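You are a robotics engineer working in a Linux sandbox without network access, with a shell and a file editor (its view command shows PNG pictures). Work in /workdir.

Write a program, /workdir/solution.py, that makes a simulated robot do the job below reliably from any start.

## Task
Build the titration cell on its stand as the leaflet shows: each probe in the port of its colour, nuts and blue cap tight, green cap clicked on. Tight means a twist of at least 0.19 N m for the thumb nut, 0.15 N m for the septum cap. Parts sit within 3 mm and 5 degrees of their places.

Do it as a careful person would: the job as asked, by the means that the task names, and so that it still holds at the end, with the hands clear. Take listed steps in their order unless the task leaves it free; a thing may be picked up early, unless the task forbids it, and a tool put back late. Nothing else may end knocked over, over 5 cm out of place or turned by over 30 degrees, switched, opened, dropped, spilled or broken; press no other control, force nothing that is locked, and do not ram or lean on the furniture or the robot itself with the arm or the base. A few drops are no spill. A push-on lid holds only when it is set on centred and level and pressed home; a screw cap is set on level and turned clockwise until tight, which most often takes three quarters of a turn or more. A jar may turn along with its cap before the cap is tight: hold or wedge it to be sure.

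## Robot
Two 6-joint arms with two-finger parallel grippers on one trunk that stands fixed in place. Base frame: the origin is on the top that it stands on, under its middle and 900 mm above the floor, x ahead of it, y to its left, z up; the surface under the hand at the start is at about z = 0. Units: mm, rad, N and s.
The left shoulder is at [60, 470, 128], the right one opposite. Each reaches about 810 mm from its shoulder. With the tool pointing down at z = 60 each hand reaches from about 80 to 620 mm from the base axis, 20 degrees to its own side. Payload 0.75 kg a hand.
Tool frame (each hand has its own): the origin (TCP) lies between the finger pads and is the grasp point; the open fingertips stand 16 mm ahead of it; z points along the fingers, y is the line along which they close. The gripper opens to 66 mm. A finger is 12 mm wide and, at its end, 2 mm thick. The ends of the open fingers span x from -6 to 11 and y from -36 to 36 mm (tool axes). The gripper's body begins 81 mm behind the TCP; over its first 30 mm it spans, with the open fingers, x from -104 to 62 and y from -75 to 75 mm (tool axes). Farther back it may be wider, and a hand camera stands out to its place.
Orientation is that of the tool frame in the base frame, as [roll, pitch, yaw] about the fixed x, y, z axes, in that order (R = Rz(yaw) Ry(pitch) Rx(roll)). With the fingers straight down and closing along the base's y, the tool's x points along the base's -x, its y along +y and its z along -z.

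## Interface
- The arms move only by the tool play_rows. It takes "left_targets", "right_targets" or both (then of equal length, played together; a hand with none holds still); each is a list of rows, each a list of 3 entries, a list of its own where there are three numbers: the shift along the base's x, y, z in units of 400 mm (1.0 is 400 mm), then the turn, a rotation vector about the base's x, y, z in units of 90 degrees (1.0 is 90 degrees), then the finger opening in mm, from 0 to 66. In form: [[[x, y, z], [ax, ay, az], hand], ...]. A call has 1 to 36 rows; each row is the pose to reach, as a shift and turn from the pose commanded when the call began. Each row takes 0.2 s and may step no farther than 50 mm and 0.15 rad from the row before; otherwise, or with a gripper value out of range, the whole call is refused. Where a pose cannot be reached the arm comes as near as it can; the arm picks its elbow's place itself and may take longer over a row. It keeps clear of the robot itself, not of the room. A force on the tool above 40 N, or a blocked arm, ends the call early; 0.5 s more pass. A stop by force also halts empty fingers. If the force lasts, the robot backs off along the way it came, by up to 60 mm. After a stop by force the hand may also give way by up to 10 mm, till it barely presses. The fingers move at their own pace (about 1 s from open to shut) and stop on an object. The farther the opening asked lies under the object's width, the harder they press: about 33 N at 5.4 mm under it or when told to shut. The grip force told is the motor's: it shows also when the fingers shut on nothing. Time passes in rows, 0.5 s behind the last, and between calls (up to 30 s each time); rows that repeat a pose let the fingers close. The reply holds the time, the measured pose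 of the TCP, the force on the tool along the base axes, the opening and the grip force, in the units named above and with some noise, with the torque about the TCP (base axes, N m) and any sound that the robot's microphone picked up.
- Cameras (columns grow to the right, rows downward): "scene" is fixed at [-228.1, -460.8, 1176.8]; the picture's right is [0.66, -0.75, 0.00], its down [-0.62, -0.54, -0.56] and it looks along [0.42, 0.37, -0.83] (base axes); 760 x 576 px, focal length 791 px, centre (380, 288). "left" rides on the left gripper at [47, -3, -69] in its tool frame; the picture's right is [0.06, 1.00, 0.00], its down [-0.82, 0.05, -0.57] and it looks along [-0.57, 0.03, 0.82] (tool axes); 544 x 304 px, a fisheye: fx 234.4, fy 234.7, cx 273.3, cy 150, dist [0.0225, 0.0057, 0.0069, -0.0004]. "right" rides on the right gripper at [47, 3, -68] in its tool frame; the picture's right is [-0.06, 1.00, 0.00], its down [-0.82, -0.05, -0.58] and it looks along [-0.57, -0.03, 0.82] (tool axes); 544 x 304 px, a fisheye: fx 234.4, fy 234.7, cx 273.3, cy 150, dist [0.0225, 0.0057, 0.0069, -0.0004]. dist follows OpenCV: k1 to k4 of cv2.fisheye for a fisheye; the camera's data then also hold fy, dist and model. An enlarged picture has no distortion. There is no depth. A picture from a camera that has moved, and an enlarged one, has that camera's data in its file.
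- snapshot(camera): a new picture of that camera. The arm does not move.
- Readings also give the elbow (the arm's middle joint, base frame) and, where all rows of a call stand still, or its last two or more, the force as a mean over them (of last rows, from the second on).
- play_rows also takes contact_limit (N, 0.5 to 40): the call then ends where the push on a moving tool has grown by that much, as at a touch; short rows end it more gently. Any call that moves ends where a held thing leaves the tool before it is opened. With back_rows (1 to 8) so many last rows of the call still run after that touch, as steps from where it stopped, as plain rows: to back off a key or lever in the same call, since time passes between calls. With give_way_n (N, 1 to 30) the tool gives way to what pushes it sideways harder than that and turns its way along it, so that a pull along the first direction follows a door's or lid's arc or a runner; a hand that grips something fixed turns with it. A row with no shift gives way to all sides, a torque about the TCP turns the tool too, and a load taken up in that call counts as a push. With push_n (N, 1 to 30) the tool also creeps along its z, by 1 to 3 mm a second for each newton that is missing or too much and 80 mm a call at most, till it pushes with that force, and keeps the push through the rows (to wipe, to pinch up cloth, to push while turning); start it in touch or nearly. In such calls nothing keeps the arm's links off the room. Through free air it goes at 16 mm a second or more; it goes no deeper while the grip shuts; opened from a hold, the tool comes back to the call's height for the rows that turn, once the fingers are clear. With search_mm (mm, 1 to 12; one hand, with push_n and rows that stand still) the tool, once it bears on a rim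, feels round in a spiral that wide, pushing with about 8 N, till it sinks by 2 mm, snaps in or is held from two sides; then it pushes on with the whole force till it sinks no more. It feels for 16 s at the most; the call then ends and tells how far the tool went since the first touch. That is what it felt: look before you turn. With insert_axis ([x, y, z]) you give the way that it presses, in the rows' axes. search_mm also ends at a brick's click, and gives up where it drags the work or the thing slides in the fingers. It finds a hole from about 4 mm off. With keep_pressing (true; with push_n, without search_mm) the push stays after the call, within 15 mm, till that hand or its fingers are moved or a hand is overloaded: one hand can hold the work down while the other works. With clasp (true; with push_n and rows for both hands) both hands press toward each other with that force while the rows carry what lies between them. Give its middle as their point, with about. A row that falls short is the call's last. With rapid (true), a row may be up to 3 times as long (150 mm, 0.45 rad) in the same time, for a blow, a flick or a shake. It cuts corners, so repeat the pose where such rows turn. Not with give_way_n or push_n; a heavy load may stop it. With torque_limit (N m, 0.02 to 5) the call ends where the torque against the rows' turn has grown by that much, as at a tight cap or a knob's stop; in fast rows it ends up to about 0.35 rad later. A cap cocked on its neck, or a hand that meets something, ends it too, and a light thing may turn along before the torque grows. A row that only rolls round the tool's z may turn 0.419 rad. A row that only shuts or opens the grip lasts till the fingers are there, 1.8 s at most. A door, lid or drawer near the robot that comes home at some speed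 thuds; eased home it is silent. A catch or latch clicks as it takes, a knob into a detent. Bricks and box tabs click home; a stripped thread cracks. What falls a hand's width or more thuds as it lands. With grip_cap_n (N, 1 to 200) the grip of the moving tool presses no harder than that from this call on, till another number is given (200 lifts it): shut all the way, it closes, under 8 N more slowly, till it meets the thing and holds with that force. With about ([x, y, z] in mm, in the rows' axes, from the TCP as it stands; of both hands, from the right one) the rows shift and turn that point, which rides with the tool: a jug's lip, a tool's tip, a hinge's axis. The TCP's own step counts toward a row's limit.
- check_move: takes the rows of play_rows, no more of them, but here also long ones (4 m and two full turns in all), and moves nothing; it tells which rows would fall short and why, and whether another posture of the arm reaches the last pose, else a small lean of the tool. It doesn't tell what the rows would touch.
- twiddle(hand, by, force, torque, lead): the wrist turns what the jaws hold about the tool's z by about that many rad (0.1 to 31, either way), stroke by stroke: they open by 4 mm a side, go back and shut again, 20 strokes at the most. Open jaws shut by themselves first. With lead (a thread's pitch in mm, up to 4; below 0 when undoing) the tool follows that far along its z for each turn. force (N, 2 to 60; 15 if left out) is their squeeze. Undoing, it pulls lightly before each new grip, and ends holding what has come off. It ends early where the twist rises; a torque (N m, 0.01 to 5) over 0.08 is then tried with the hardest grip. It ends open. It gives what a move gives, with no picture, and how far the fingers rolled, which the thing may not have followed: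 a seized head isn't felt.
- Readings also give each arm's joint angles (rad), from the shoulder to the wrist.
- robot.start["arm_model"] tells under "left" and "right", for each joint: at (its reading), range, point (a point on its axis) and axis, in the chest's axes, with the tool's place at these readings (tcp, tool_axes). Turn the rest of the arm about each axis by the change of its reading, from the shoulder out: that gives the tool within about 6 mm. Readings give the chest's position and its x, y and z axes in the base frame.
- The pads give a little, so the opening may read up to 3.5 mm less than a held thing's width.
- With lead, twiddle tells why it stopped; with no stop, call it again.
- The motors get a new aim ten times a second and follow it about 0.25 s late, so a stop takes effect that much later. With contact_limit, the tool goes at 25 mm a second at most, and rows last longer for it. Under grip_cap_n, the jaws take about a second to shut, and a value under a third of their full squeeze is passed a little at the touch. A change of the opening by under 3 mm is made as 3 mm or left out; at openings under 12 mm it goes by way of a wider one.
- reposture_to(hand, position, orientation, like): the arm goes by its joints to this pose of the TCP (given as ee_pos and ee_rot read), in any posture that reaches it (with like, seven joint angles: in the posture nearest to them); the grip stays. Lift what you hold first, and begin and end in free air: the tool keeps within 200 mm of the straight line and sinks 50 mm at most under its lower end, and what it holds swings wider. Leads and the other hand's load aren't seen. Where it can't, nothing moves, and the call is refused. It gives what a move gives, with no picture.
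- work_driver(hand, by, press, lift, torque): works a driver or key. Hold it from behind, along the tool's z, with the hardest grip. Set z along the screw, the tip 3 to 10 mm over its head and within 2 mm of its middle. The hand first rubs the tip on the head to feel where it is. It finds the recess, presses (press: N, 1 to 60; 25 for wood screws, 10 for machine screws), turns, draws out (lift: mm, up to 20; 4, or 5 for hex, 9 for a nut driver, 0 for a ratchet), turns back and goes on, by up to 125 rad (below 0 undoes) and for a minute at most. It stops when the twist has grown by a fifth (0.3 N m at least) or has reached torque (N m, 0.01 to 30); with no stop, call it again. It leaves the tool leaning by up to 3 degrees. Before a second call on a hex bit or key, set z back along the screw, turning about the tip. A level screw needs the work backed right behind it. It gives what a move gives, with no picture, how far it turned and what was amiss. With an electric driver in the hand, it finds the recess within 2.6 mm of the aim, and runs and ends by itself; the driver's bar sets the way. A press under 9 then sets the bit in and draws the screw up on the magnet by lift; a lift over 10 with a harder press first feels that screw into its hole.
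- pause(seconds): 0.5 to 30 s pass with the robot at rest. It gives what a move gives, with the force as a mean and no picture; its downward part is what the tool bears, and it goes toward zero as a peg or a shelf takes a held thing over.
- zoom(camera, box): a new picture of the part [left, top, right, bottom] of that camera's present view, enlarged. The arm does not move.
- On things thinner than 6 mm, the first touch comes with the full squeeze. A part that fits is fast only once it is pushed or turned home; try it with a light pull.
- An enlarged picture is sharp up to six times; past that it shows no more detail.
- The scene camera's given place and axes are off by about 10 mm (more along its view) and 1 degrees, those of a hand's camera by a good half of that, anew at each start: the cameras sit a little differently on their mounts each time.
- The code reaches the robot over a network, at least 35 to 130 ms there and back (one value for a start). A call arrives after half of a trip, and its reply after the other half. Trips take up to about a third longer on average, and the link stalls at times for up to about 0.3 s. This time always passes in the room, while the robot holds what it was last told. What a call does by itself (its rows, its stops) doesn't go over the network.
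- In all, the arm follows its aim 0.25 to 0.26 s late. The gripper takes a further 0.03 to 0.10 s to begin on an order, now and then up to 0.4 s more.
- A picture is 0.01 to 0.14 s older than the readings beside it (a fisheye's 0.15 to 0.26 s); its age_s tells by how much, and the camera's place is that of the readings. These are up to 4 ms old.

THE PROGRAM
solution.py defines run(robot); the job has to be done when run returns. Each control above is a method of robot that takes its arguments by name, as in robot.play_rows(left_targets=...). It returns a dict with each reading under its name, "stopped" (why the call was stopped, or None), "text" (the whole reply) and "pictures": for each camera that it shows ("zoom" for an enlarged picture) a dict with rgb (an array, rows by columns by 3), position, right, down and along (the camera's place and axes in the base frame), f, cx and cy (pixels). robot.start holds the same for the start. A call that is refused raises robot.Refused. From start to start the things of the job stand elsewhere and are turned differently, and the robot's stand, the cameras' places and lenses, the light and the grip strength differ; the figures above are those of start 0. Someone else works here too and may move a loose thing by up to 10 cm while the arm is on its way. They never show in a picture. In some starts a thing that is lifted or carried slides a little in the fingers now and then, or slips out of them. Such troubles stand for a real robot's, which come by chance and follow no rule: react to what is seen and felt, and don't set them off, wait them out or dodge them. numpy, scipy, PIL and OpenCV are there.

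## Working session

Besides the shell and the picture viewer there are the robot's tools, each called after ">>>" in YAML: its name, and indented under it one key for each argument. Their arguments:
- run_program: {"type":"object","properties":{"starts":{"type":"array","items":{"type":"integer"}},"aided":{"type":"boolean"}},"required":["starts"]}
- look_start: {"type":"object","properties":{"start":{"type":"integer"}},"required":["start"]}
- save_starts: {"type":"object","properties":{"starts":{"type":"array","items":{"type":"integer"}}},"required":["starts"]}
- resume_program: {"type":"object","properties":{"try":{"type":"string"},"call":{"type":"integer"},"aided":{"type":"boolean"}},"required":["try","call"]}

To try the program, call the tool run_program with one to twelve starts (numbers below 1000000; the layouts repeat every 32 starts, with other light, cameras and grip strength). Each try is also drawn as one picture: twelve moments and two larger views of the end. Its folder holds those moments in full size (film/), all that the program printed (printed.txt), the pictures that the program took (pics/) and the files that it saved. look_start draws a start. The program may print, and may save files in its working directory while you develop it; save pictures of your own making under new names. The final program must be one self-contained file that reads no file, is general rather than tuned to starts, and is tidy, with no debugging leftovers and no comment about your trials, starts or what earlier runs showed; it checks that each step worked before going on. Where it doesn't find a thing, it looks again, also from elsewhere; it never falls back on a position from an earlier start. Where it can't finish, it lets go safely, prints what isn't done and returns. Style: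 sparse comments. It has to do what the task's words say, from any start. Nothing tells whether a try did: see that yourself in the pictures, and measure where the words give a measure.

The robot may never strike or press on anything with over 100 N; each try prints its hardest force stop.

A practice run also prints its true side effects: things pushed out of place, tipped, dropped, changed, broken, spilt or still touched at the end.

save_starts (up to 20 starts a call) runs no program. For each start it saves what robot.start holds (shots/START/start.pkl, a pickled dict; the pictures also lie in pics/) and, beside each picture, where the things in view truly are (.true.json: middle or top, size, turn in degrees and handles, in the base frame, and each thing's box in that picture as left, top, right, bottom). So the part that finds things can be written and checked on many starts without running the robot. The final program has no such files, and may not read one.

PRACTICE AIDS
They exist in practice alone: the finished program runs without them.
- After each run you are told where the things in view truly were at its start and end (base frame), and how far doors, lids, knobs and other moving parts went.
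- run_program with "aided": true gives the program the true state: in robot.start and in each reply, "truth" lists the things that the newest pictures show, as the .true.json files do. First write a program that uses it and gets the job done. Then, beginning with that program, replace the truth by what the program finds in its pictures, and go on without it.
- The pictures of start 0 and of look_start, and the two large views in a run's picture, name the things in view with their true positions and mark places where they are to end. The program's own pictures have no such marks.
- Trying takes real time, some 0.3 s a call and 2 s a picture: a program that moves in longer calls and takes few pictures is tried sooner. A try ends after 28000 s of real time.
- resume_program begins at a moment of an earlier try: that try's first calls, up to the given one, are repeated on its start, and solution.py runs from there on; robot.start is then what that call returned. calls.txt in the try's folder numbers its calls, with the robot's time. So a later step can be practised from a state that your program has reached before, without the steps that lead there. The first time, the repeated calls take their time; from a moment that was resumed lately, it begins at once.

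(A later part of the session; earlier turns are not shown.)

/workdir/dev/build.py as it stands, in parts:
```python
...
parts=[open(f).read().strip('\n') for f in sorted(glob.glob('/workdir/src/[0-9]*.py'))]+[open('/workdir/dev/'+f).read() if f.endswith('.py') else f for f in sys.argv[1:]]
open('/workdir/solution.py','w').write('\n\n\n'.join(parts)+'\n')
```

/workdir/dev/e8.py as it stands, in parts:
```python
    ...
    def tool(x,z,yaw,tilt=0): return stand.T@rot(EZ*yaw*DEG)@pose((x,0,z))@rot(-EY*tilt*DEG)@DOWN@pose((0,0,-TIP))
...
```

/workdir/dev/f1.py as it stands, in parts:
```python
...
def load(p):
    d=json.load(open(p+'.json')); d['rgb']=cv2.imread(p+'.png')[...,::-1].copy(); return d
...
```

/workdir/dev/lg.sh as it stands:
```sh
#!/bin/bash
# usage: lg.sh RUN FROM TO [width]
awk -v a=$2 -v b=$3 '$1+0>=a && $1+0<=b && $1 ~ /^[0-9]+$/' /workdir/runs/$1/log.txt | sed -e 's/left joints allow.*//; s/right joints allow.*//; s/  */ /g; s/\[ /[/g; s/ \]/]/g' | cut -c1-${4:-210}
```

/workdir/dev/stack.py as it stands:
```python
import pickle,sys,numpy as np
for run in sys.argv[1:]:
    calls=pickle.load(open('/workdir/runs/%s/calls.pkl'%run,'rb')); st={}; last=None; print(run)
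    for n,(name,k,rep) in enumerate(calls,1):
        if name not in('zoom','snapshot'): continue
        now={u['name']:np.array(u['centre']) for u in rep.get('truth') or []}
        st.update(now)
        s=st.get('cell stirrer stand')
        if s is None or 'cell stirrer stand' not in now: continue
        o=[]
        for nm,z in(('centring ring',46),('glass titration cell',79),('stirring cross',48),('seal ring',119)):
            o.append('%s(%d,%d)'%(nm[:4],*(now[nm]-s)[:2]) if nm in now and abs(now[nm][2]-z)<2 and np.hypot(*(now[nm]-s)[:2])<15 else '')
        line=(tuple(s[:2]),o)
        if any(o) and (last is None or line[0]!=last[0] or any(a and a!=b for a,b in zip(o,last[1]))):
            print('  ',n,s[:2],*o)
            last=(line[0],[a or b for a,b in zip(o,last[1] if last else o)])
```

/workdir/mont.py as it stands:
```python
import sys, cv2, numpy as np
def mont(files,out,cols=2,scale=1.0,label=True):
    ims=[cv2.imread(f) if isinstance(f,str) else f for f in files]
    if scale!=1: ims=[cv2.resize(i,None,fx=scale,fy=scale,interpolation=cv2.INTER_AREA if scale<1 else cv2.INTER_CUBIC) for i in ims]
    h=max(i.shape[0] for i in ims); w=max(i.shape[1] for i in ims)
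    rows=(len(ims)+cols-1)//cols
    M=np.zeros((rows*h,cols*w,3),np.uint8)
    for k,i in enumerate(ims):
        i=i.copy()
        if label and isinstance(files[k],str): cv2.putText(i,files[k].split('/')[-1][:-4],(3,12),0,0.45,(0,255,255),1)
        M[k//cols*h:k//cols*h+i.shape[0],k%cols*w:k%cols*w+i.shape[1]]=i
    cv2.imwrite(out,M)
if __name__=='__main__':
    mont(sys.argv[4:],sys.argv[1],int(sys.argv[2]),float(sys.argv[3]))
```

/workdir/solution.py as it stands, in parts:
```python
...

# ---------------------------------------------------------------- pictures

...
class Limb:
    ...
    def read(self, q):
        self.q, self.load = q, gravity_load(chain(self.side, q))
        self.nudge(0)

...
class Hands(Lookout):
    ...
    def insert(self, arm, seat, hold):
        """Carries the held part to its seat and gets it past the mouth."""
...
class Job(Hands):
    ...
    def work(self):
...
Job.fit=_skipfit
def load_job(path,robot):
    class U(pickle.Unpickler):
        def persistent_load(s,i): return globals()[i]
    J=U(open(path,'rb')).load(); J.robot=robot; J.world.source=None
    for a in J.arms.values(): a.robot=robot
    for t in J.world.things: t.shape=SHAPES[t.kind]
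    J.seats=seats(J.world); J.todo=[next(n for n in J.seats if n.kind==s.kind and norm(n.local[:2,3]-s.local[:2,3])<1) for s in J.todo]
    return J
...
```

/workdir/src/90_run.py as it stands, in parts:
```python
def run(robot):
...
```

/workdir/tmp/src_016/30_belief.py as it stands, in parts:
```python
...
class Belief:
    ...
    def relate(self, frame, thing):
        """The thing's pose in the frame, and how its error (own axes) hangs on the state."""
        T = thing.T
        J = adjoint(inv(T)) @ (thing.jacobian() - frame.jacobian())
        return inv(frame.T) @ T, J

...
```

```bash
cd /workdir; python - <<'E'
import pickle
calls=pickle.load(open('/workdir/runs/018_start8/calls.pkl','rb'))
for n,(name,k,rep) in enumerate(calls,1):
    if 214<=n<=295 and name in('zoom','snapshot'):
        print(n,k['camera'],[(u['name'][:6],u['centre'],u['tilt']) for u in rep.get('truth') or [] if u['name'] in('seal ring','glass titration cell','cell head','cell stirrer stand')])
E
dev/lg.sh 018_start8 226 293 150 | grep ' \. ' | cut -c1-110
```

```text
216 left [('cell s', [217.0, 139.0, 77.0], 0), ('glass ', [217.0, 138.0, 79.0], 0), ('seal r', [217.0, 140.0, 119.0], 0), ('cell h', [444.0, 431.0, 16.0], 0)]
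217 scene [('cell s', [217.0, 139.0, 77.0], 0), ('glass ', [217.0, 138.0, 79.0], 0), ('seal r', [217.0, 140.0, 119.0], 0), ('cell h', [444.0, 431.0, 16.0], 0)]
219 left [('cell s', [217.0, 139.0, 77.0], 0), ('glass ', [217.0, 138.0, 79.0], 0), ('seal r', [217.0, 140.0, 119.0], 0), ('cell h', [444.0, 431.0, 16.0], 0)]
221 left [('cell s', [217.0, 139.0, 77.0], 0), ('glass ', [217.0, 138.0, 79.0], 0), ('seal r', [217.0, 140.0, 119.0], 0), ('cell h', [444.0, 431.0, 16.0], 0)]
225 scene [('cell s', [217.0, 139.0, 77.0], 0), ('glass ', [217.0, 138.0, 79.0], 0), ('seal r', [217.0, 140.0, 119.0], 0), ('cell h', [443.0, 431.0, 84.0], 0)]
228 left [('cell s', [217.0, 139.0, 77.0], 0), ('glass ', [217.0, 138.0, 79.0], 0), ('seal r', [217.0, 140.0, 119.0], 0), ('cell h', [207.0, 144.0, 198.0], 1)]
230 scene [('cell s', [217.0, 139.0, 77.0], 0), ('glass ', [217.0, 138.0, 79.0], 0), ('seal r', [217.0, 140.0, 119.0], 0), ('cell h', [206.0, 144.0, 179.0], 0)]
231 left [('cell s', [217.0, 139.0, 77.0], 0), ('glass ', [217.0, 138.0, 79.0], 0), ('seal r', [217.0, 140.0, 119.0], 0), ('cell h', [206.0, 144.0, 179.0], 0)]
240 left [('cell s', [217.0, 139.0, 77.0], 0), ('glass ', [217.0, 138.0, 79.0], 0), ('seal r', [217.0, 140.0, 119.0], 0), ('cell h', [206.0, 144.0, 141.0], 0)]
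241 scene [('cell s', [217.0, 139.0, 77.0], 0), ('glass ', [217.0, 138.0, 79.0], 0), ('seal r', [217.0, 140.0, 119.0], 0), ('cell h', [206.0, 144.0, 141.0], 0)]
243 left [('cell s', [217.0, 139.0, 77.0], 0), ('glass ', [217.0, 138.0, 79.0], 0), ('seal r', [217.0, 140.0, 119.0], 0), ('cell h', [206.0, 144.0, 141.0], 0)]
245 left [('cell s', [217.0, 139.0, 77.0], 0), ('glass ', [217.0, 138.0, 79.0], 0), ('seal r', [217.0, 140.0, 119.0], 0), ('cell h', [206.0, 144.0, 141.0], 0)]
250 scene [('cell s', [217.0, 139.0, 77.0], 0), ('glass ', [217.0, 138.0, 79.0], 0), ('seal r', [217.0, 140.0, 119.0], 0), ('cell h', [206.0, 144.0, 141.0], 0)]
252 left [('cell s', [217.0, 139.0, 77.0], 0), ('glass ', [217.0, 138.0, 79.0], 0), ('seal r', [217.0, 140.0, 119.0], 0), ('cell h', [206.0, 144.0, 141.0], 0)]
254 scene [('cell s', [217.0, 139.0, 77.0], 0), ('glass ', [217.0, 138.0, 79.0], 0), ('seal r', [217.0, 140.0, 119.0], 0), ('cell h', [206.0, 144.0, 141.0], 0)]
255 left [('cell s', [217.0, 139.0, 77.0], 0), ('glass ', [217.0, 138.0, 79.0], 0), ('seal r', [217.0, 140.0, 119.0], 0), ('cell h', [206.0, 144.0, 141.0], 0)]
293 scene [('cell s', [217.0, 139.0, 77.0], 0), ('glass ', [216.0, 141.0, 79.0], 0), ('seal r', [215.0, 142.0, 119.0], 0), ('cell h', [205.0, 143.0, 141.0], 0)]
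294 left [('cell s', [217.0, 139.0, 77.0], 0), ('glass ', [216.0, 141.0, 79.0], 0), ('seal r', [215.0, 142.0, 119.0], 0), ('cell h', [205.0, 143.0, 141.0], 0)]
226 . play l 24 t365 p [282.4 167.7 233.4] F [0.8 -1.7 -5.5] Mz -0.01 q1.02 w 20.90 33.60 
227 . play l 10 t367 p [223.7 141.2 213.6] F [2.8 -5.8 1.1] Mz 0.01 q1.55 w 20.90 33.00 
229 . play l 4 t369 p [222.8 140.9 194.9] F [2.8 -6.3 -0.2] Mz 0.02 q1.56 w 20.90 33.00 
232 . play l 3 t371 p [221.9 141.5 189.6] F [3. -5.7 -0.3] Mz -0.01 q1.56 w 20.90 33.30 
233 . play l 3 t372 p [222.2 141.5 189.8] F [-2.5 3. -4.8] Mz -0.03 q1.56 w 20.90 33.30 
234 . play l 5 t374 p [222.5 140.8 179.9] F [0.3 0.3 0.1] Mz 0.01 q1.55 w 20.90 33.30 
235 . play l 7 t376 p [221.5 140.3 159.3] F [-0.3 0. 3.] Mz 0.00 q1.55 w 20.90 33.00 
236 . play l 5 t377 p [221.5 140.7 157.] F [1.2 -2. 7.9] Mz 0.03 q1.55 w 20.90 32.60 
237 . play l 2 t378 p [221.6 140.7 157.] F [0.1 0.4 -2.8] Mz 0.01 q1.55 w 20.90 32.90 
238 . play l 1 t380 p [221.7 140.6 157.1] F [0.2 -0.7 -0.5] Mz -0.04 q1.55 w 29.00 0.00 
239 . play l 7 t382 p [222.5 140. 215.8] F [0.9 0. -3.3] Mz -0.02 q1.55 w 29.00 0.00 
242 . play l 23 t387 p [288.2 -10.9 94.4] F [-4. 8.1 -1.4] Mz 0.00 q0.13 w 43.90 0.00 
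244 . play l 6 t390 p [285.1 -8.6 46.7] F [0.5 -1. 2.2] Mz 0.03 q0.12 w 43.90 0.00 
246 . play l 5 t391 p [284.5 -7.9 23.5] F [0.1 -0.9 1.2] Mz -0.02 q0.12 w 43.90 0.10 
247 . play l 3 t393 p [285.3 -9.1 24.] F [-1.4 3.4 -0.3] Mz 0.01 q0.12 w 43.90 0.00 
248 . play l 1 t394 p [286. -10.4 25.5] F [0.7 -0.2 1.8] Mz 0.03 q0.12 w 24.60 33.20 
249 . play l 7 t396 p [285.9 -9.9 92.2] F [0.8 -1.7 -3.8] Mz 0.03 q0.12 w 24.60 33.60 
251 . play l 19 t401 p [160.4 163.9 203.5] F [0.7 -4.9 1.2] Mz 0.05 q0.12 w 24.60 32.60 
253 . play l 4 t402 p [160.4 165.1 183.2] F [0.6 -0.3 3.2] Mz 0.02 q0.12 w 24.60 33.10 
256 . play l 3 t404 p [161.1 165.1 178.5] F [-0.5 -0.7 2.5] Mz 0.01 q0.13 w 24.60 33.30 
257 . play l 3 t406 p [161.3 165.1 178.4] F [-1.2 1.4 -0.6] Mz 0.01 q0.13 w 24.60 32.40 
258 . play l 3 t407 p [161.3 164.9 178.6] F [-0.8 4. -1.6] Mz 0.01 q0.13 w 24.60 33.50 
259 . play l 5 t408 p [160.9 164.1 168.7] F [0.1 -0.8 3.3] Mz -0.03 q0.13 w 24.60 32.60 
260 . play l 4 t410 p [160.5 164.5 165.9] F [-0.2 -2.3 10.2] Mz 0.03 q0.13 w 24.60 33.20 
261 . play l 2 t411 p [160.5 164.5 166.] F [-0.6 0.1 -1.2] Mz 0.02 q0.13 w 24.60 32.60 
262 . play l 1 t412 p [160.6 164.5 166.] F [0.5 0.8 0.] Mz 0.00 q0.13 w 34.50 0.20 
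263 . play l 7 t414 p [160.6 164.5 166.2] F [-1.1 1.9 -2.1] Mz -0.01 q2.69 w 34.50 0.10 
264 . play l 1 t415 p [159.9 164.3 166.1] F [-0.7 0.1 -0.2] Mz 0.00 q2.70 w 23.20 32.50 
265 . play l 15 t419 p [160.5 164.4 165.2] F [0.5 -1.9 -0.9] Mz 0.04 q-2.59 w 23.00 32.80 
266 . play l 1 t420 p [160.5 164.4 165.2] F [-0.4 0.2 -0.6] Mz 0.01 q-2.60 w 35.20 0.00 
267 . play l 14 t423 p [160.6 164. 165.5] F [1.4 -2.1 0.7] Mz 0.02 q2.69 w 35.20 0.00 
268 . play l 1 t424 p [159.2 163.6 165.5] F [-0.9 -0.5 0.1] Mz 0.02 q2.70 w 24.60 32.70 
269 . play l 15 t428 p [160.3 163.5 165.] F [1.3 -1.8 0.4] Mz 0.02 q-2.59 w 24.40 33.30 
270 . play l 1 t429 p [160.4 165.1 164.9] F [0.8 -0.2 -0.4] Mz 0.01 q-2.60 w 35.40 0.00 
271 . play l 14 t433 p [160.6 164.4 165.2] F [1.3 -0.6 0.9] Mz 0.00 q2.69 w 35.40 0.10 
272 . play l 1 t434 p [158.8 163.8 165.1] F [-0.6 -0.9 1.3] Mz -0.03 q2.69 w 24.20 32.70 
273 . play l 15 t437 p [159.7 164. 164.3] F [-0.2 -2. 0.1] Mz 0.02 q-2.59 w 24.20 32.90 
274 . play l 1 t438 p [159.8 164. 164.3] F [1. -1.1 -1.1] Mz 0.07 q-2.60 w 35.20 0.10 
275 . play l 14 t442 p [160. 164.2 164.3] F [-0.1 1.9 -0.3] Mz 0.00 q2.70 w 35.20 0.00 
276 . play l 1 t443 p [159. 164. 164.5] F [0.1 0. 1.] Mz -0.05 q2.70 w 23.00 33.60 
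277 . play l 15 t447 p [159.7 164.4 163.6] F [-0.1 -0.9 0.1] Mz 0.01 q-2.59 w 23.00 32.70 
278 . play l 1 t448 p [159.7 164.4 163.6] F [0.1 -1.5 0.3] Mz 0.00 q-2.60 w 35.20 0.00 
279 . play l 14 t452 p [160.6 164.2 163.5] F [0.6 -0.3 0.4] Mz -0.02 q2.69 w 35.20 0.10 
280 . play l 1 t452 p [159. 164. 163.4] F [-0.5 -1. 1.8] Mz 0.02 q2.70 w 24.60 33.00 
281 . play l 15 t456 p [159.4 164.3 162.6] F [-0.8 -0.1 0.6] Mz 0.03 q-2.59 w 24.60 32.80 
282 . play l 1 t457 p [159.7 164.3 162.6] F [-0.2 -0.4 0.5] Mz -0.02 q-2.61 w 35.60 0.10 
283 . play l 14 t461 p [160.6 164. 162.6] F [-0.1 1. 0.4] Mz 0.00 q2.70 w 35.60 0.00 
284 . play l 1 t462 p [158.7 163.7 162.6] F [-1. -0.3 1.] Mz -0.03 q2.71 w 24.40 32.90 
285 . play l 11 t465 p [159.9 165.6 161.9] F [-1.1 -0.1 1.1] Mz 0.03 q-1.00 w 24.20 33.10 
286 . play l 22 t470 p [159.9 163.9 161.7] F [-1. 0.7 -0.9] Mz 0.05 q-2.60 w 24.20 32.80 
287 . play l 1 t471 p [159.9 163.8 161.7] F [0.2 -1.7 1.1] Mz 0.02 q-2.61 w 35.20 0.10 
288 . play l 6 t473 p [160.4 163.8 161.7] F [1.2 -2.3 0.9] Mz -0.03 q-0.44 w 35.20 0.10 
289 . play l 1 t474 p [158.7 163.2 161.7] F [-1. -2.3 -1.1] Mz -0.04 q-0.43 w 23.00 33.20 
290 . play l 29 t480 p [158.3 165.2 161.2] F [-2. 2.6 4.1] Mz 0.04 q-2.59 w 23.00 33.00 
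291 . play l 1 t482 p [158.3 165.2 161.2] F [-0.1 -0.5 0.5] Mz -0.02 q-2.59 w 35.00 0.00 
292 . play l 5 t483 p [158.7 164.6 203.4] F [0. 0. -2.3] Mz 0.00 q-2.59 w 35.00 0.10 
```

```bash
cd /workdir; python dev/stack.py 016_start8 016_start10 016_start12 016_start16 2>&1 | awk '{print}' | cut -c1-80 | head -80
```

```text
016_start8
   110 [218. 139.] cent(0,1)   
   134 [218. 139.] cent(-1,1) glas(-1,1)  
   160 [218. 139.] cent(1,1) glas(1,1) stir(4,3) 
   184 [218. 139.] cent(0,1) glas(0,2) stir(3,4) seal(-1,3)
   327 [217. 140.] cent(0,1) glas(0,2) stir(3,4) seal(0,3)
   386 [217. 140.] cent(0,1) glas(-1,2) stir(3,3) seal(-1,2)
   437 [217. 140.] cent(0,1) glas(0,2) stir(3,3) seal(-1,2)
   552 [217. 140.] cent(0,1) glas(-1,2) stir(3,3) seal(-1,2)
   610 [217. 140.] cent(-1,1) glas(-1,1) stir(2,3) seal(-2,2)
   639 [217. 140.] cent(-1,1) glas(-1,0) stir(2,2) seal(-2,1)
   668 [217. 140.] cent(-1,1) glas(-1,2) stir(2,3) seal(-1,2)
   697 [217. 140.] cent(-1,1) glas(-1,1) stir(2,2) seal(-1,1)
   725 [217. 140.] cent(-1,1) glas(-1,2) stir(2,3) seal(-2,2)
016_start10
   74 [291. -75.] cent(0,-1)   
   125 [291. -75.] cent(-1,-1) glas(-1,-2)  
   150 [291. -75.] cent(-1,-1) glas(-1,-2) stir(0,-7) 
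   174 [291. -75.] cent(-1,-1) glas(-1,-1) stir(0,-6) seal(-1,0)
   268 [291. -75.] cent(-1,-1) glas(0,-1) stir(0,-6) seal(-1,0)
   329 [292. -76.] cent(-1,-1) glas(0,-1) stir(0,-7) seal(-1,0)
   383 [292. -76.] cent(-1,-2) glas(-1,-1) stir(0,-7) seal(-1,-1)
   450 [292. -76.] cent(-1,-2) glas(-1,-2) stir(0,-7) seal(-1,-1)
   495 [292. -76.] cent(-1,-2) glas(0,-2) stir(0,-7) seal(0,-1)
   574 [291. -76.] cent(0,-1) glas(1,-1) stir(1,-7) seal(0,-1)
   721 [291. -76.] cent(0,-1) glas(1,-2) stir(1,-7) seal(0,-1)
   848 [291. -76.] cent(0,-1) glas(0,-2) stir(1,-7) seal(0,-1)
016_start12
   65 [279.  44.] cent(1,0)   
   93 [279.  44.] cent(0,1) glas(0,2)  
   120 [279.  44.] cent(0,1) glas(0,2) stir(1,-2) 
   142 [279.  44.] cent(0,1) glas(0,1) stir(0,-2) 
   191 [279.  44.] cent(0,1) glas(0,1) stir(0,-2) seal(0,1)
   224 [280.  44.] cent(0,0) glas(-1,1) stir(0,-3) seal(0,0)
   259 [280.  44.] cent(0,0) glas(0,1) stir(0,-3) seal(0,0)
   293 [279.  44.] cent(0,0) glas(0,0) stir(0,-3) seal(1,0)
   404 [279.  43.] cent(0,1) glas(0,1) stir(0,-2) seal(0,0)
   452 [280.  45.] cent(0,0) glas(0,1) stir(0,-2) seal(1,0)
   498 [280.  45.] cent(0,0) glas(0,1) stir(0,-2) seal(0,0)
   691 [280.  45.] cent(0,0) glas(0,1) stir(0,-3) seal(0,0)
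016_start16
   63 [255. 161.] cent(0,1)   
   90 [255. 161.] cent(-1,0) glas(-1,1)  
   114 [255. 161.] cent(-1,0) glas(-1,0)  seal(-1,0)
   138 [255. 161.] cent(-1,0) glas(0,0)  seal(-1,0)
   246 [255. 161.] cent(-1,0) glas(-1,0)  seal(-1,0)
   319 [255. 161.] cent(0,0) glas(0,0)  seal(0,0)
```

```bash
cd /workdir; ls start0/pics; python - <<'E'
import json
import glob
f=glob.glob('/workdir/shots/0/pics/*scene*.true.json') or glob.glob('/workdir/shots/*/*/*scene*.true.json')
print(f[:2]); d=json.load(open(f[0])); print(json.dumps(d)[:1500])
E
```

```text
000_left.json
000_left.png
000_right.json
000_right.png
000_scene.json
000_scene.png
['/workdir/shots/0/pics/000_scene.true.json']
{"time_s": 0.0, "things": [{"name": "cell stirrer stand", "centre": [424.0, 162.0, 77.0], "size": [160.0, 170.0, 153.0], "yaw": 167.0, "tilt": 0, "foot_top_z": [0.0, 153.0], "box": [315, 182, 437, 284]}, {"name": "centring ring", "centre": [255.0, 153.0, 8.0], "size": [78.0, 78.0, 16.0], "yaw": -71.0, "tilt": 0, "foot_top_z": [0.0, 16.0], "box": [294, 273, 338, 314]}, {"name": "glass titration cell", "centre": [170.0, 322.0, 41.0], "size": [94.0, 94.0, 82.0], "yaw": -117.0, "tilt": 0, "foot_top_z": [0.0, 82.0], "box": [181, 226, 240, 287]}, {"name": "stirring cross", "centre": [361.0, -236.0, 8.0], "size": [38.0, 38.0, 12.0], "yaw": -178.0, "tilt": 7, "foot_top_z": [0.0, 17.0], "box": [521, 372, 543, 391]}, {"name": "seal ring", "centre": [299.0, 481.0, 6.0], "size": [100.0, 100.0, 12.0], "yaw": 94.0, "tilt": 0, "foot_top_z": [0.0, 12.0], "box": [185, 177, 236, 207]}, {"name": "cell head", "centre": [473.0, 504.0, 16.0], "size": [138.0, 131.0, 32.0], "yaw": 111.0, "tilt": 0, "foot_top_z": [0.0, 32.0], "box": [242, 105, 306, 144]}, {"name": "rubber septum", "centre": [184.0, -289.0, 7.0], "size":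 [20.0, 20.0, 14.0], "yaw": -110.0, "tilt": 0, "foot_top_z": [0.0, 14.0], "box": [487, 473, 501, 487]}, {"name": "drying tube", "centre": [412.0, -74.0, 101.0], "size": [24.0, 24.0, 80.0], "yaw": -93.0, "tilt": 0, "foot_top_z": [61.0, 141.0], "box": [469, 259, 486, 291]}, {"name": "platinum electrode", "centre": [407.0, -174.0, 67.0], "size": [16.0, 16.0, 118.0], "yaw": -93.0, "tilt": 
```

```bash
cd /workdir; ls runs/018_start8/pics | sed -n 150,175p | tr '\n' ' '; dev/lg.sh 018_start16 128 145 150 | grep -v '^... *cross'; dev/lg.sh 018_start2 124 138 150 | grep -v '^... *cross'; cat dev/rp.py
```

```text
203_zoom.png 207_scene.json 207_scene.png 209_zoom.json 209_zoom.png 211_zoom.json 211_zoom.png 213_zoom.json 213_zoom.png 214_zoom.json 214_zoom.png 224_zoom.json 224_zoom.png 225_zoom.json 225_zoom.png 228_zoom.json 228_zoom.png 230_zoom.json 230_zoom.png 235_scene.json 235_scene.png 237_zoom.json 237_zoom.png 239_zoom.json 239_zoom.png 240_zoom.json 128 . play l 1 t254 p [287. -7. 22.8] F [-1.8 2.4 -0.1] Mz -0.01 q-1.19 w 8.80 32.40 
128 PLACE cross [251.65 159.68 41.42]
129 . play l 11 t256 p [286.1 -8.1 143.2] F [-0.4 -1.8 -3.] Mz -0.02 q-1.16 w 8.80 32.80 
130 # s f791 rack100/2 head93/0 seal98/0 blue100/1 gree100/1 nut94/0 nut100/0 nut91/1 sept94/1 stan57/0 glas19/0!(25)
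131 . play l 20 t261 p [274.7 129.1 180.] F [3.8 -6. 0.1] Mz -0.02 q0.54 w 8.80 33.10 
132 . play l 7 t263 p [269.2 152.2 180.1] F [4.3 -4.7 -0.1] Mz -0.04 q0.80 w 8.80 33.00 
133 # l f503 nut100/1 stan93/2 glas96/0 cros57/6
134 . play l 6 t265 p [270.9 153.5 148.] F [0. 0.6 1.8] Mz 0.00 q0.81 w 8.80 33.10 
135 # l f501 nut100/0 stan78/1!(7) glas98/1 cros57/0
136 . play l 10 t268 p [269.8 153.7 73.2] F [-0.1 -0.5 3.1] Mz 0.01 q0.83 w 8.80 33.20 
137 # s f4033 nut98/0 nut86/0 stan61/2 glas17/3!(13) cros96/3
138 # l f293 cros78/1
139 . play l 3 t270 p [270.5 153. 67.7] F [-0.1 -0.5 2.6] Mz 0.04 q0.84 w 8.80 33.40 
140 . play l 4 t271 p [270.1 153. 64.5] F [-2.6 3.5 7.7] Mz 0.00 q0.85 w 8.80 33.10 
140 entered 1.00
140 seated 1.00
141 . play l 2 t272 p [269.5 153.5 64.3] F [-1.2 1.2 -1.2] Mz 0.02 q0.85 w 8.80 33.50 
142 . play l 1 t274 p [269.9 153.6 64.4] F [0.2 -2.2 1.] Mz 0.04 q0.86 w 13.40 0.00 
143 . play l 11 t277 p [269.1 152.5 179.7] F [0.4 -0.9 -3.4] Mz -0.01 q0.82 w 15.00 0.10 
144 # l f633 fing98/1 stan95/1!(8) glas86/2 cros46/1!(100)
145 # s f4557 nut89/0 stan66/1 glas30/3!(31) cros86/3
145 ended [(False, True), (True, False)] [0.28 -0.74 150.41 0.7 1.6 -0.68]
145 STEP seal ring real 391 cpu 21
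145 PICK seal ring left slope 0 [229. 459. 6.]
124 # s f592 rack100/0 head83/0 elec95/0 drai100/0 dosi100/0 seal100/0 dryi78/0 blue97/0 gree100/0 nut100/0 nut100/0 nut100/0 sept100/0 stan62/0 glas5
125 . play l 26 t248 p [283.8 66.7 184.2] F [4.7 -8.6 1.6] Mz 0.03 q0.94 w 8.80 33.10 
126 # l f518 blue100/0 gree100/0 nut100/0 stan93/5 glas93/0 cros67/0
127 . play l 6 t250 p [283.5 66.3 150.2] F [0.2 -1.9 2.5] Mz 0.00 q0.94 w 8.80 33.70 
128 # l f515 blue100/0 nut90/0 stan100/3!(6) glas98/1 cros64/0
129 . play l 10 t252 p [280.5 64.6 74.7] F [0.2 -1.5 4.3] Mz 0.01 q0.96 w 8.80 33.10 
130 # s f2664 blue100/0!(14) gree81/0!(13) stan57/2 glas21/0!(9) cros52/4!(38)
131 # l f271 cros67/0
132 . play l 3 t254 p [281.8 65.2 68.] F [-0.5 -1.6 3.1] Mz -0.01 q0.96 w 8.80 33.20 
133 . play l 4 t255 p [281.5 64.8 65.] F [-1.2 -1.1 8.1] Mz 0.07 q0.96 w 8.80 33.20 
133 entered 0.51
133 seated 0.51
134 . play l 2 t256 p [281.3 64.6 64.9] F [1.7 -3.8 0.4] Mz 0.02 q0.96 w 8.80 32.90 
135 . play l 1 t257 p [281.3 64.6 64.9] F [1. -3.2 1.] Mz 0.06 q0.96 w 13.50 0.00 
136 . play l 11 t260 p [281.8 67. 182.7] F [-0.3 0.2 -3.7] Mz -0.01 q0.93 w 13.80 0.10 
137 # l f611 fing100/1 stan97/0 glas21/0!(53) cros52/0!(100)
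138 # s f3279 stan65/1 glas17/0!(65) cros67/1
138 ended [(False, True), (True, False)] [-0.14 -0.38 -178.28 0.97 -0.18 -0.33]
138 STEP seal ring real 368 cpu 18
138 PICK seal ring left slope 0 [254. 349. 6.]
"""Offline replay of a run folder with its own solution.py: replay(folder, upto) -> (namespace, job)"""
import pickle,json,glob,os,sys,cv2,numpy as np,tempfile
sys.path.insert(0,'/workdir')
from mont import mont
def picture(folder,n,name=None):
    f=sorted(glob.glob('%s/pics/%03d_%s.png'%(folder,n,name or '*')))[0]; d=json.load(open(f[:-4]+'.json')); d['rgb']=cv2.imread(f)[...,::-1].copy(); return d
```

```bash
cd /workdir; cat > dev/rp.py <<'E'
"""Offline replay of a run folder with its own solution.py, from a checkpoint."""
import pickle,json,glob,os,sys,cv2,numpy as np,tempfile,types
sys.path.insert(0,'/workdir')
from mont import mont
class End(BaseException): pass
def files(run):
    folder='/workdir/runs/'+run; calls=pickle.load(open(folder+'/calls.pkl','rb'))
    fs=sorted([f for f in glob.glob(folder+'/pics/*.png') if int(os.path.basename(f).split('_')[0])>0],key=lambda f:int(os.path.basename(f).split('_')[0]))
    idx=[n for n,c in enumerate(calls,1) if c[0] in('zoom','snapshot')]
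    assert len(fs)==len(idx),(len(fs),len(idx))
    return calls,dict(zip(idx,fs))
def picture(f):
    d=json.load(open(f[:-4]+'.json')); d['rgb']=cv2.imread(f)[...,::-1].copy(); return d
def replay(run,ck,hook,upto=10**9,patch=None):
    """hook(ns,job,n) is called before each call n+1, that is after call n has been digested."""
    folder='/workdir/runs/'+run; calls,pics=files(run); os.chdir(tempfile.mkdtemp())
    mod=types.ModuleType('solution'); sys.modules['solution']=mod; ns=mod.__dict__
    exec(compile(open(folder+'/solution.py').read(),'solution','exec'),ns); ns['_save']=lambda J:None
    if patch: patch(ns)
    D=ns['D']; D.n=ck; box={}
    class R:
        start={'truth':[]}; Refused=type('Refused',(Exception,),{})
        def __getattr__(s,name):
            def f(**k):
                n=D.n; hook(ns,box['J'],n-1)
                if n>min(upto,len(calls)): raise End
                c=calls[n-1]; assert c[0]==name,(n,name,c[0]); rep=dict(c[2])
                if n in pics: rep['pictures']={'zoom' if name=='zoom' else k['camera']:picture(pics[n])}
                return rep
            return f
    box['J']=ns['load_job']('%s/ck_%03d.pkl'%(folder,ck),ns['Proxy'](R()))
    try: box['J'].work()
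    except End: pass
    return ns,box['J']
E
cd dev; python - <<'E'
from rp import *
out=[]
for run,n in(('018_start8',150),('018_start2',130),('018_start16',137),('018_start14',134)):
    calls,pics=files(run); out.append(pics[n]); print([ (u['name'],u['centre'],u['tilt']) for u in calls[n-1][2]['truth'] if 'glass' in u['name']])
mont(out,'/workdir/tmp/m.png',2,1)
E
```

```text
[('glass titration cell', [218.0, 136.0, 80.0], 2)]
[('glass titration cell', [265.0, 71.0, 80.0], 1)]
[('glass titration cell', [257.0, 160.0, 79.0], 1)]
[('glass titration cell', [320.0, 175.0, 79.0], 0)]
```

View /workdir/tmp/m.png

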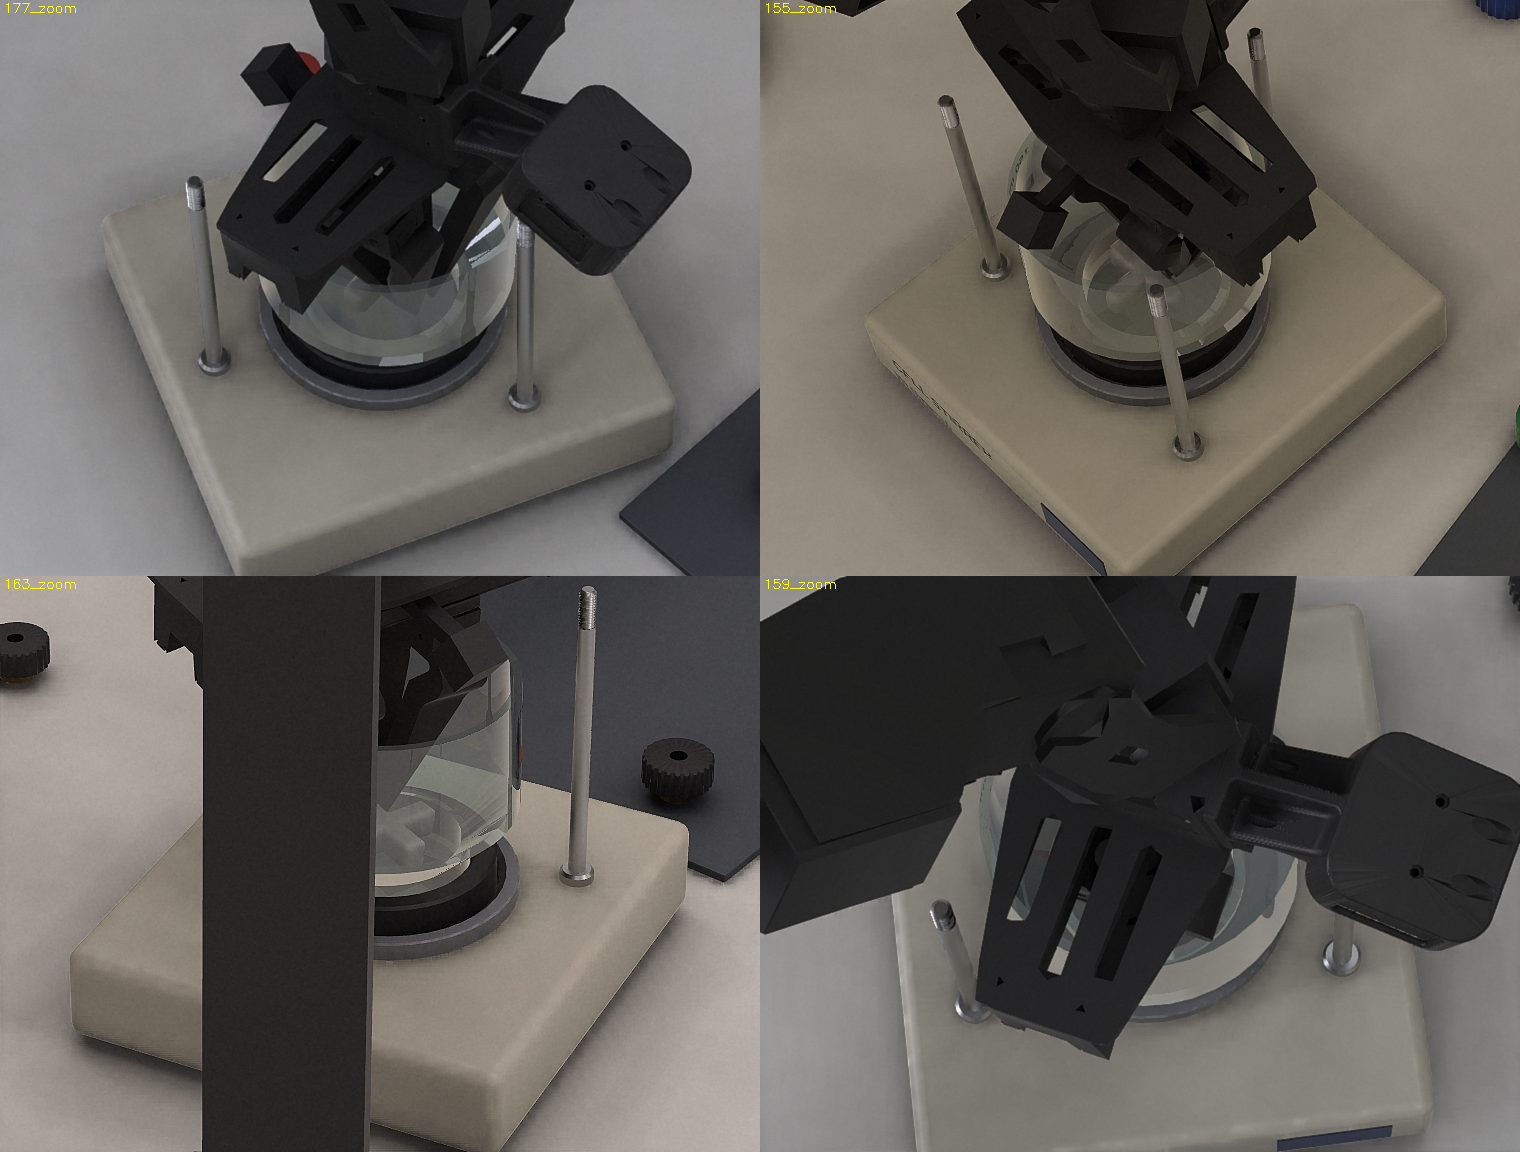

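```bash
cd /workdir/dev; python - <<'E'
from rp import *
out=[]
for run,ns in(('018_start8',(140,146,157,162)),('018_start2',(126,131,137)),('018_start16',(133,138,144)),('018_start14',(122,145))):
    calls,pics=files(run)
    for n in ns:
        im=cv2.imread(pics[n]); im=cv2.resize(im,None,fx=480/im.shape[0],fy=480/im.shape[0]); w=im.shape[1]
        im=np.clip(im*1.5,0,255).astype(np.uint8)[:,max(0,w//2-240):w//2+240].copy(); cv2.putText(im,'%s %d'%(run[4:],n),(3,14),0,.5,(0,255,255),1); out.append(im)
mont(out,'/workdir/tmp/m.png',4,1)
E
```

```text
(no output)
```

View /workdir/tmp/m.png

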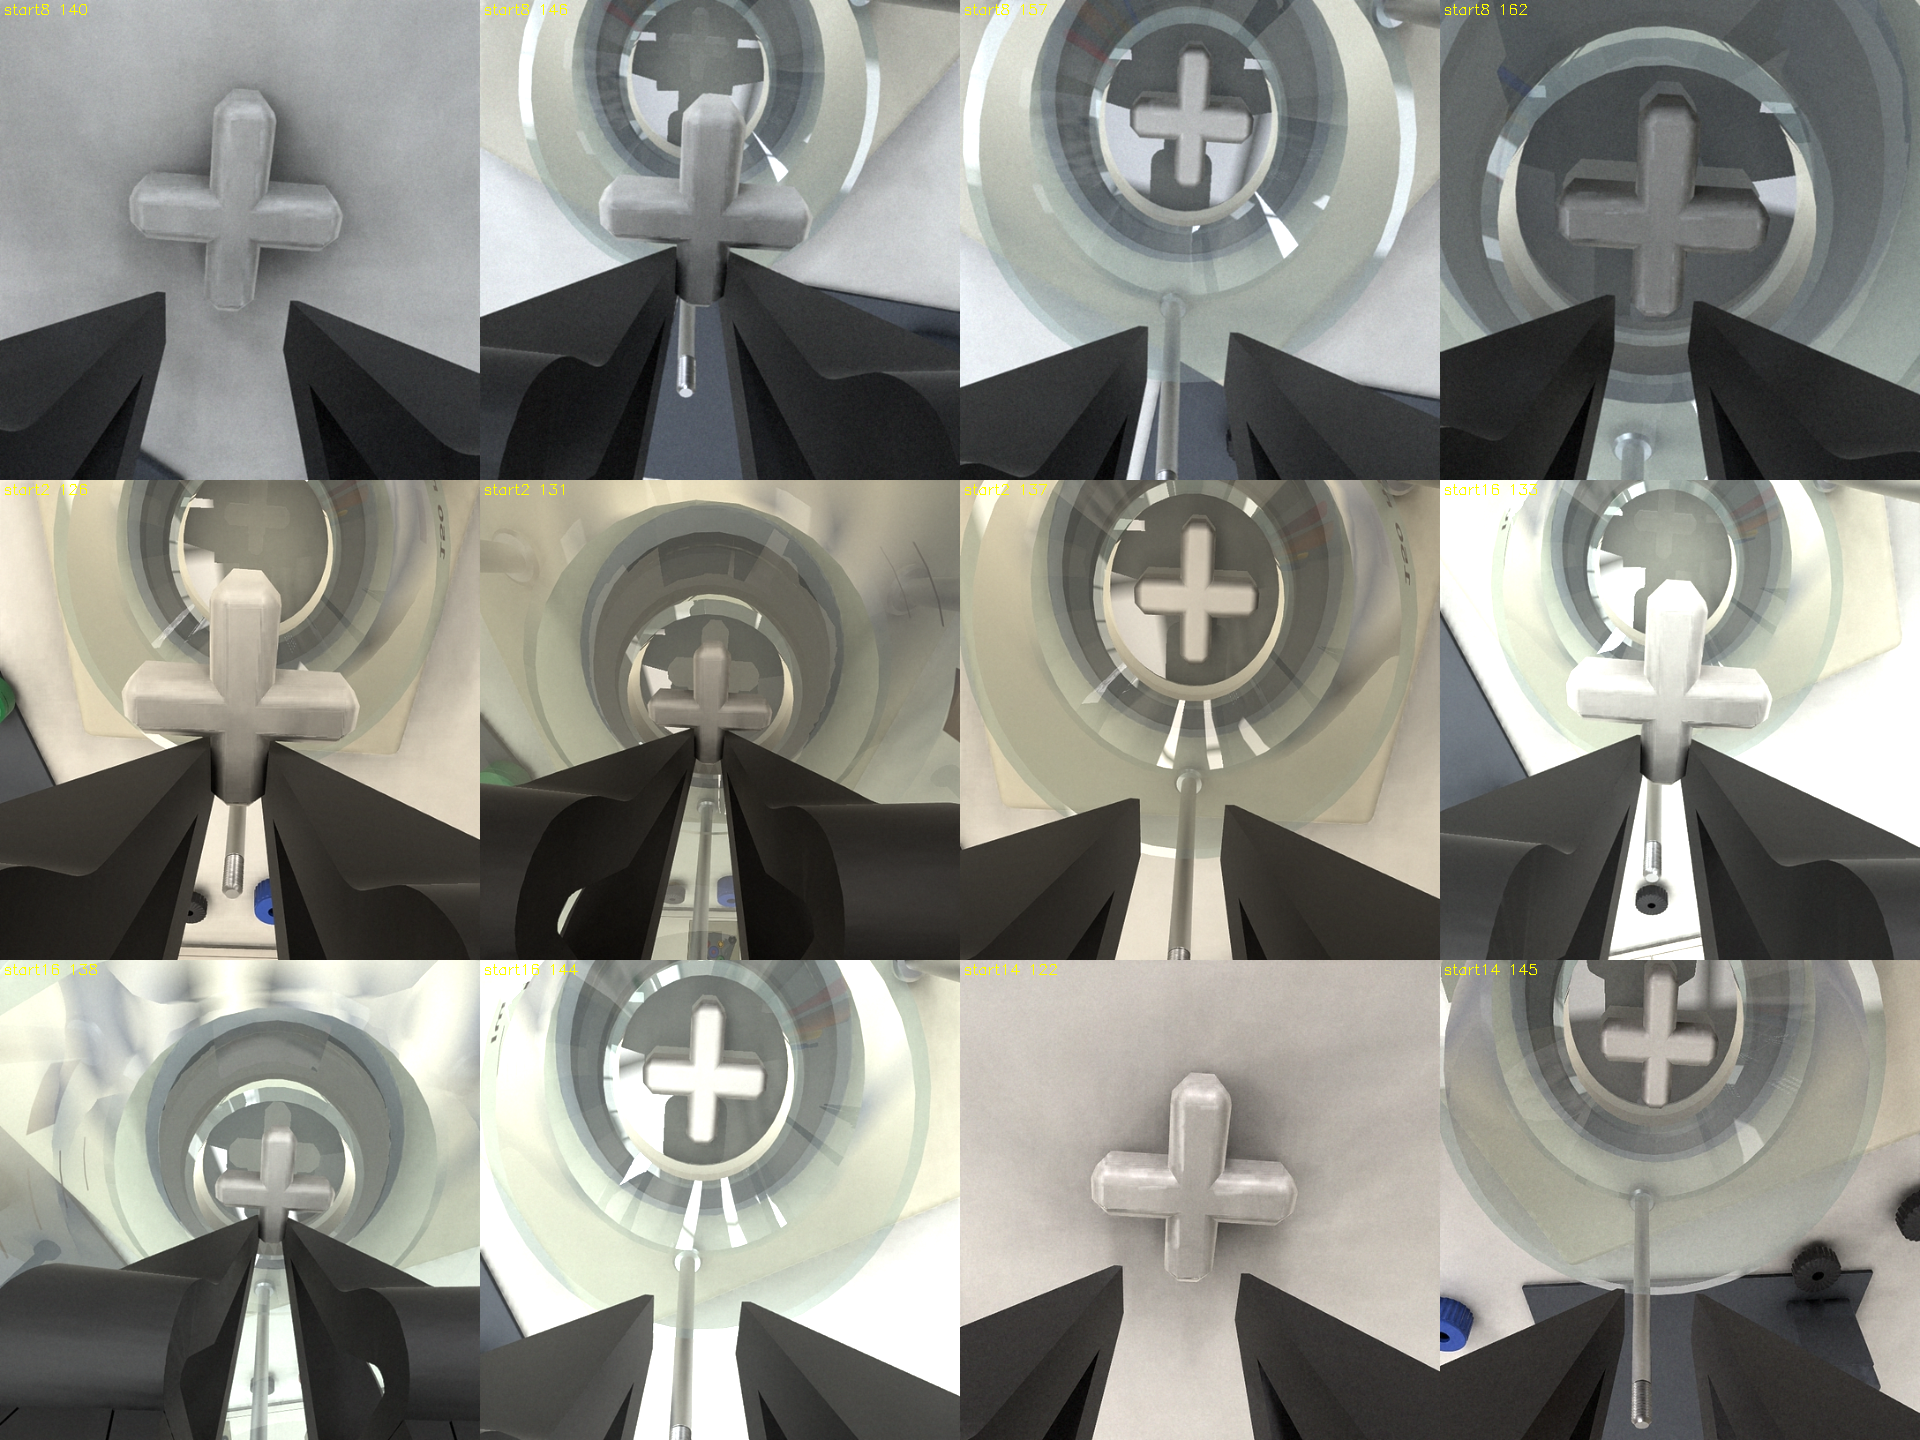

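```bash
cd /workdir/dev; cat > x1.py <<'E'
from rp import *
import copy
JOBS=(('018_start8',136,195),('018_start2',88,138),('018_start16',91,145),('018_start14',94,162))
snaps=[]
for run,ck,upto in JOBS:
    calls,pics=files(run)
    def hook(ns,J,n):
        if n in pics and n>ck and J.world.picture is not None:
            W=J.world; rec=dict(run=run,n=n,src=W.source,file=pics[n],balance=W.balance[W.source],truth=calls[n-1][2].get('truth'),cam=W.camera.T,width=W.limbs[W.source].width if W.source!='scene' else 0,tool={s:l.tool.T for s,l in W.limbs.items()},widths={s:l.width for s,l in W.limbs.items()})
            for k in('cross','glass','stand','centring ring'):
                T,Jm=W.belief.relate(W.camera,W[k]); rec[k]=T
            rec['held']=not isinstance(W['cross'].parent,ns['Thing']) and W['cross'].parent is not ns['GROUND']; rec['fitted']=W['cross'].fitted
            snaps.append(rec)
    replay(run,ck,hook,upto)
pickle.dump(snaps,open('/workdir/dev/x1.pkl','wb')); print(len(snaps))
E
time python x1.py; cat lib.py | head -30; cat build.py
```

```text
81
import glob,pickle,sys,json,time,os
sys.path.insert(0,'/workdir')
from mont import mont
for _f in sorted(glob.glob('/workdir/src/[0-8]*.py')): exec(compile(open(_f).read(),_f,'exec'))
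np.set_printoptions(suppress=True, precision=2, linewidth=170)
NAMES={'cell stirrer stand':'stand','centring ring':'centring ring','glass titration cell':'glass','stirring cross':'cross','seal ring':'seal ring','cell head':'head','rubber septum':'septum','drying tube':'drying tube','platinum electrode':'electrode','dosing tip':'dosing tip','drain tube':'drain tube','thumb nut':'nut','septum cap':'blue cap','vent cap':'green cap','probe holder':'rack'}
def true_pose(t):
    T=pose([*t['centre'][:2],t['centre'][2]-t['size'][2]/2 if t['tilt'] else t['foot_top_z'][0]],EZ*t['yaw']*DEG)
    if t['name']=='cell head': T=T@pose([0,-11.5,0])
    return T
def dec(rec):
    d=dict(rec); d['rgb']=cv2.imdecode(rec['png'],1)[...,::-1].copy(); return d
def overlay(rgb,ms,k=1,crop=None,size=360):
    img=np.ascontiguousarray(rgb[...,::-1]); o=np.zeros(2)
    if crop is not None:
        uv=crop.picture.project(crop.T,crop.points,crop.normals)[0]; c=(uv.min(0)+uv.max(0))/2; h=np.ptp(uv,axis=0).max()*.62+4
        k=size/2/h; o=c-h
        img=cv2.warpAffine(img,np.array([[k,0,-k*o[0]],[0,k,-k*o[1]]]),(size,size),flags=cv2.INTER_CUBIC)
    elif k!=1: img=cv2.warpAffine(img,np.array([[k,0,0],[0,k,0.]]),(int(img.shape[1]*k),int(img.shape[0]*k)),flags=cv2.INTER_CUBIC)
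    for m in ms:
        if m.count<12 or not hasattr(m,'fits') or len(m.fits)!=len(m.points): continue
        uv=m.picture.project(m.T,m.points,m.normals)[0]
        for u,f in zip((uv-o)*k,m.fits):
            if (abs(u)<5000).all(): cv2.circle(img,tuple(int(x) for x in np.round(u*16)),12,(0,255,0) if f>.5 else (255,0,255),-1,cv2.LINE_AA,4)
    return img
def myq(h,q): return np.array(q)[[0,1,3,4,5,6]]*SIGNS[h]
def rec_q(r):
    T=np.eye(4); T[:3,:3]=r['R']; T[:3,3]=r['p']; return follow(r['hand'],myq(r['hand'],r['q']),T)
def wire(img,W,shape,T,col=(0,255,255),k=1):
    back=inv(W.camera.T)@T
"""usage: build.py [extra dev files or python statements...]   (none: the clean program)"""
import sys,glob
parts=[open(f).read().strip('\n') for f in sorted(glob.glob('/workdir/src/[0-9]*.py'))]+[open('/workdir/dev/'+f).read() if f.endswith('.py') else f for f in sys.argv[1:]]
open('/workdir/solution.py','w').write('\n\n\n'.join(parts)+'\n')
real	0m12.795s
user	0m12.963s
sys	0m0.240s
```

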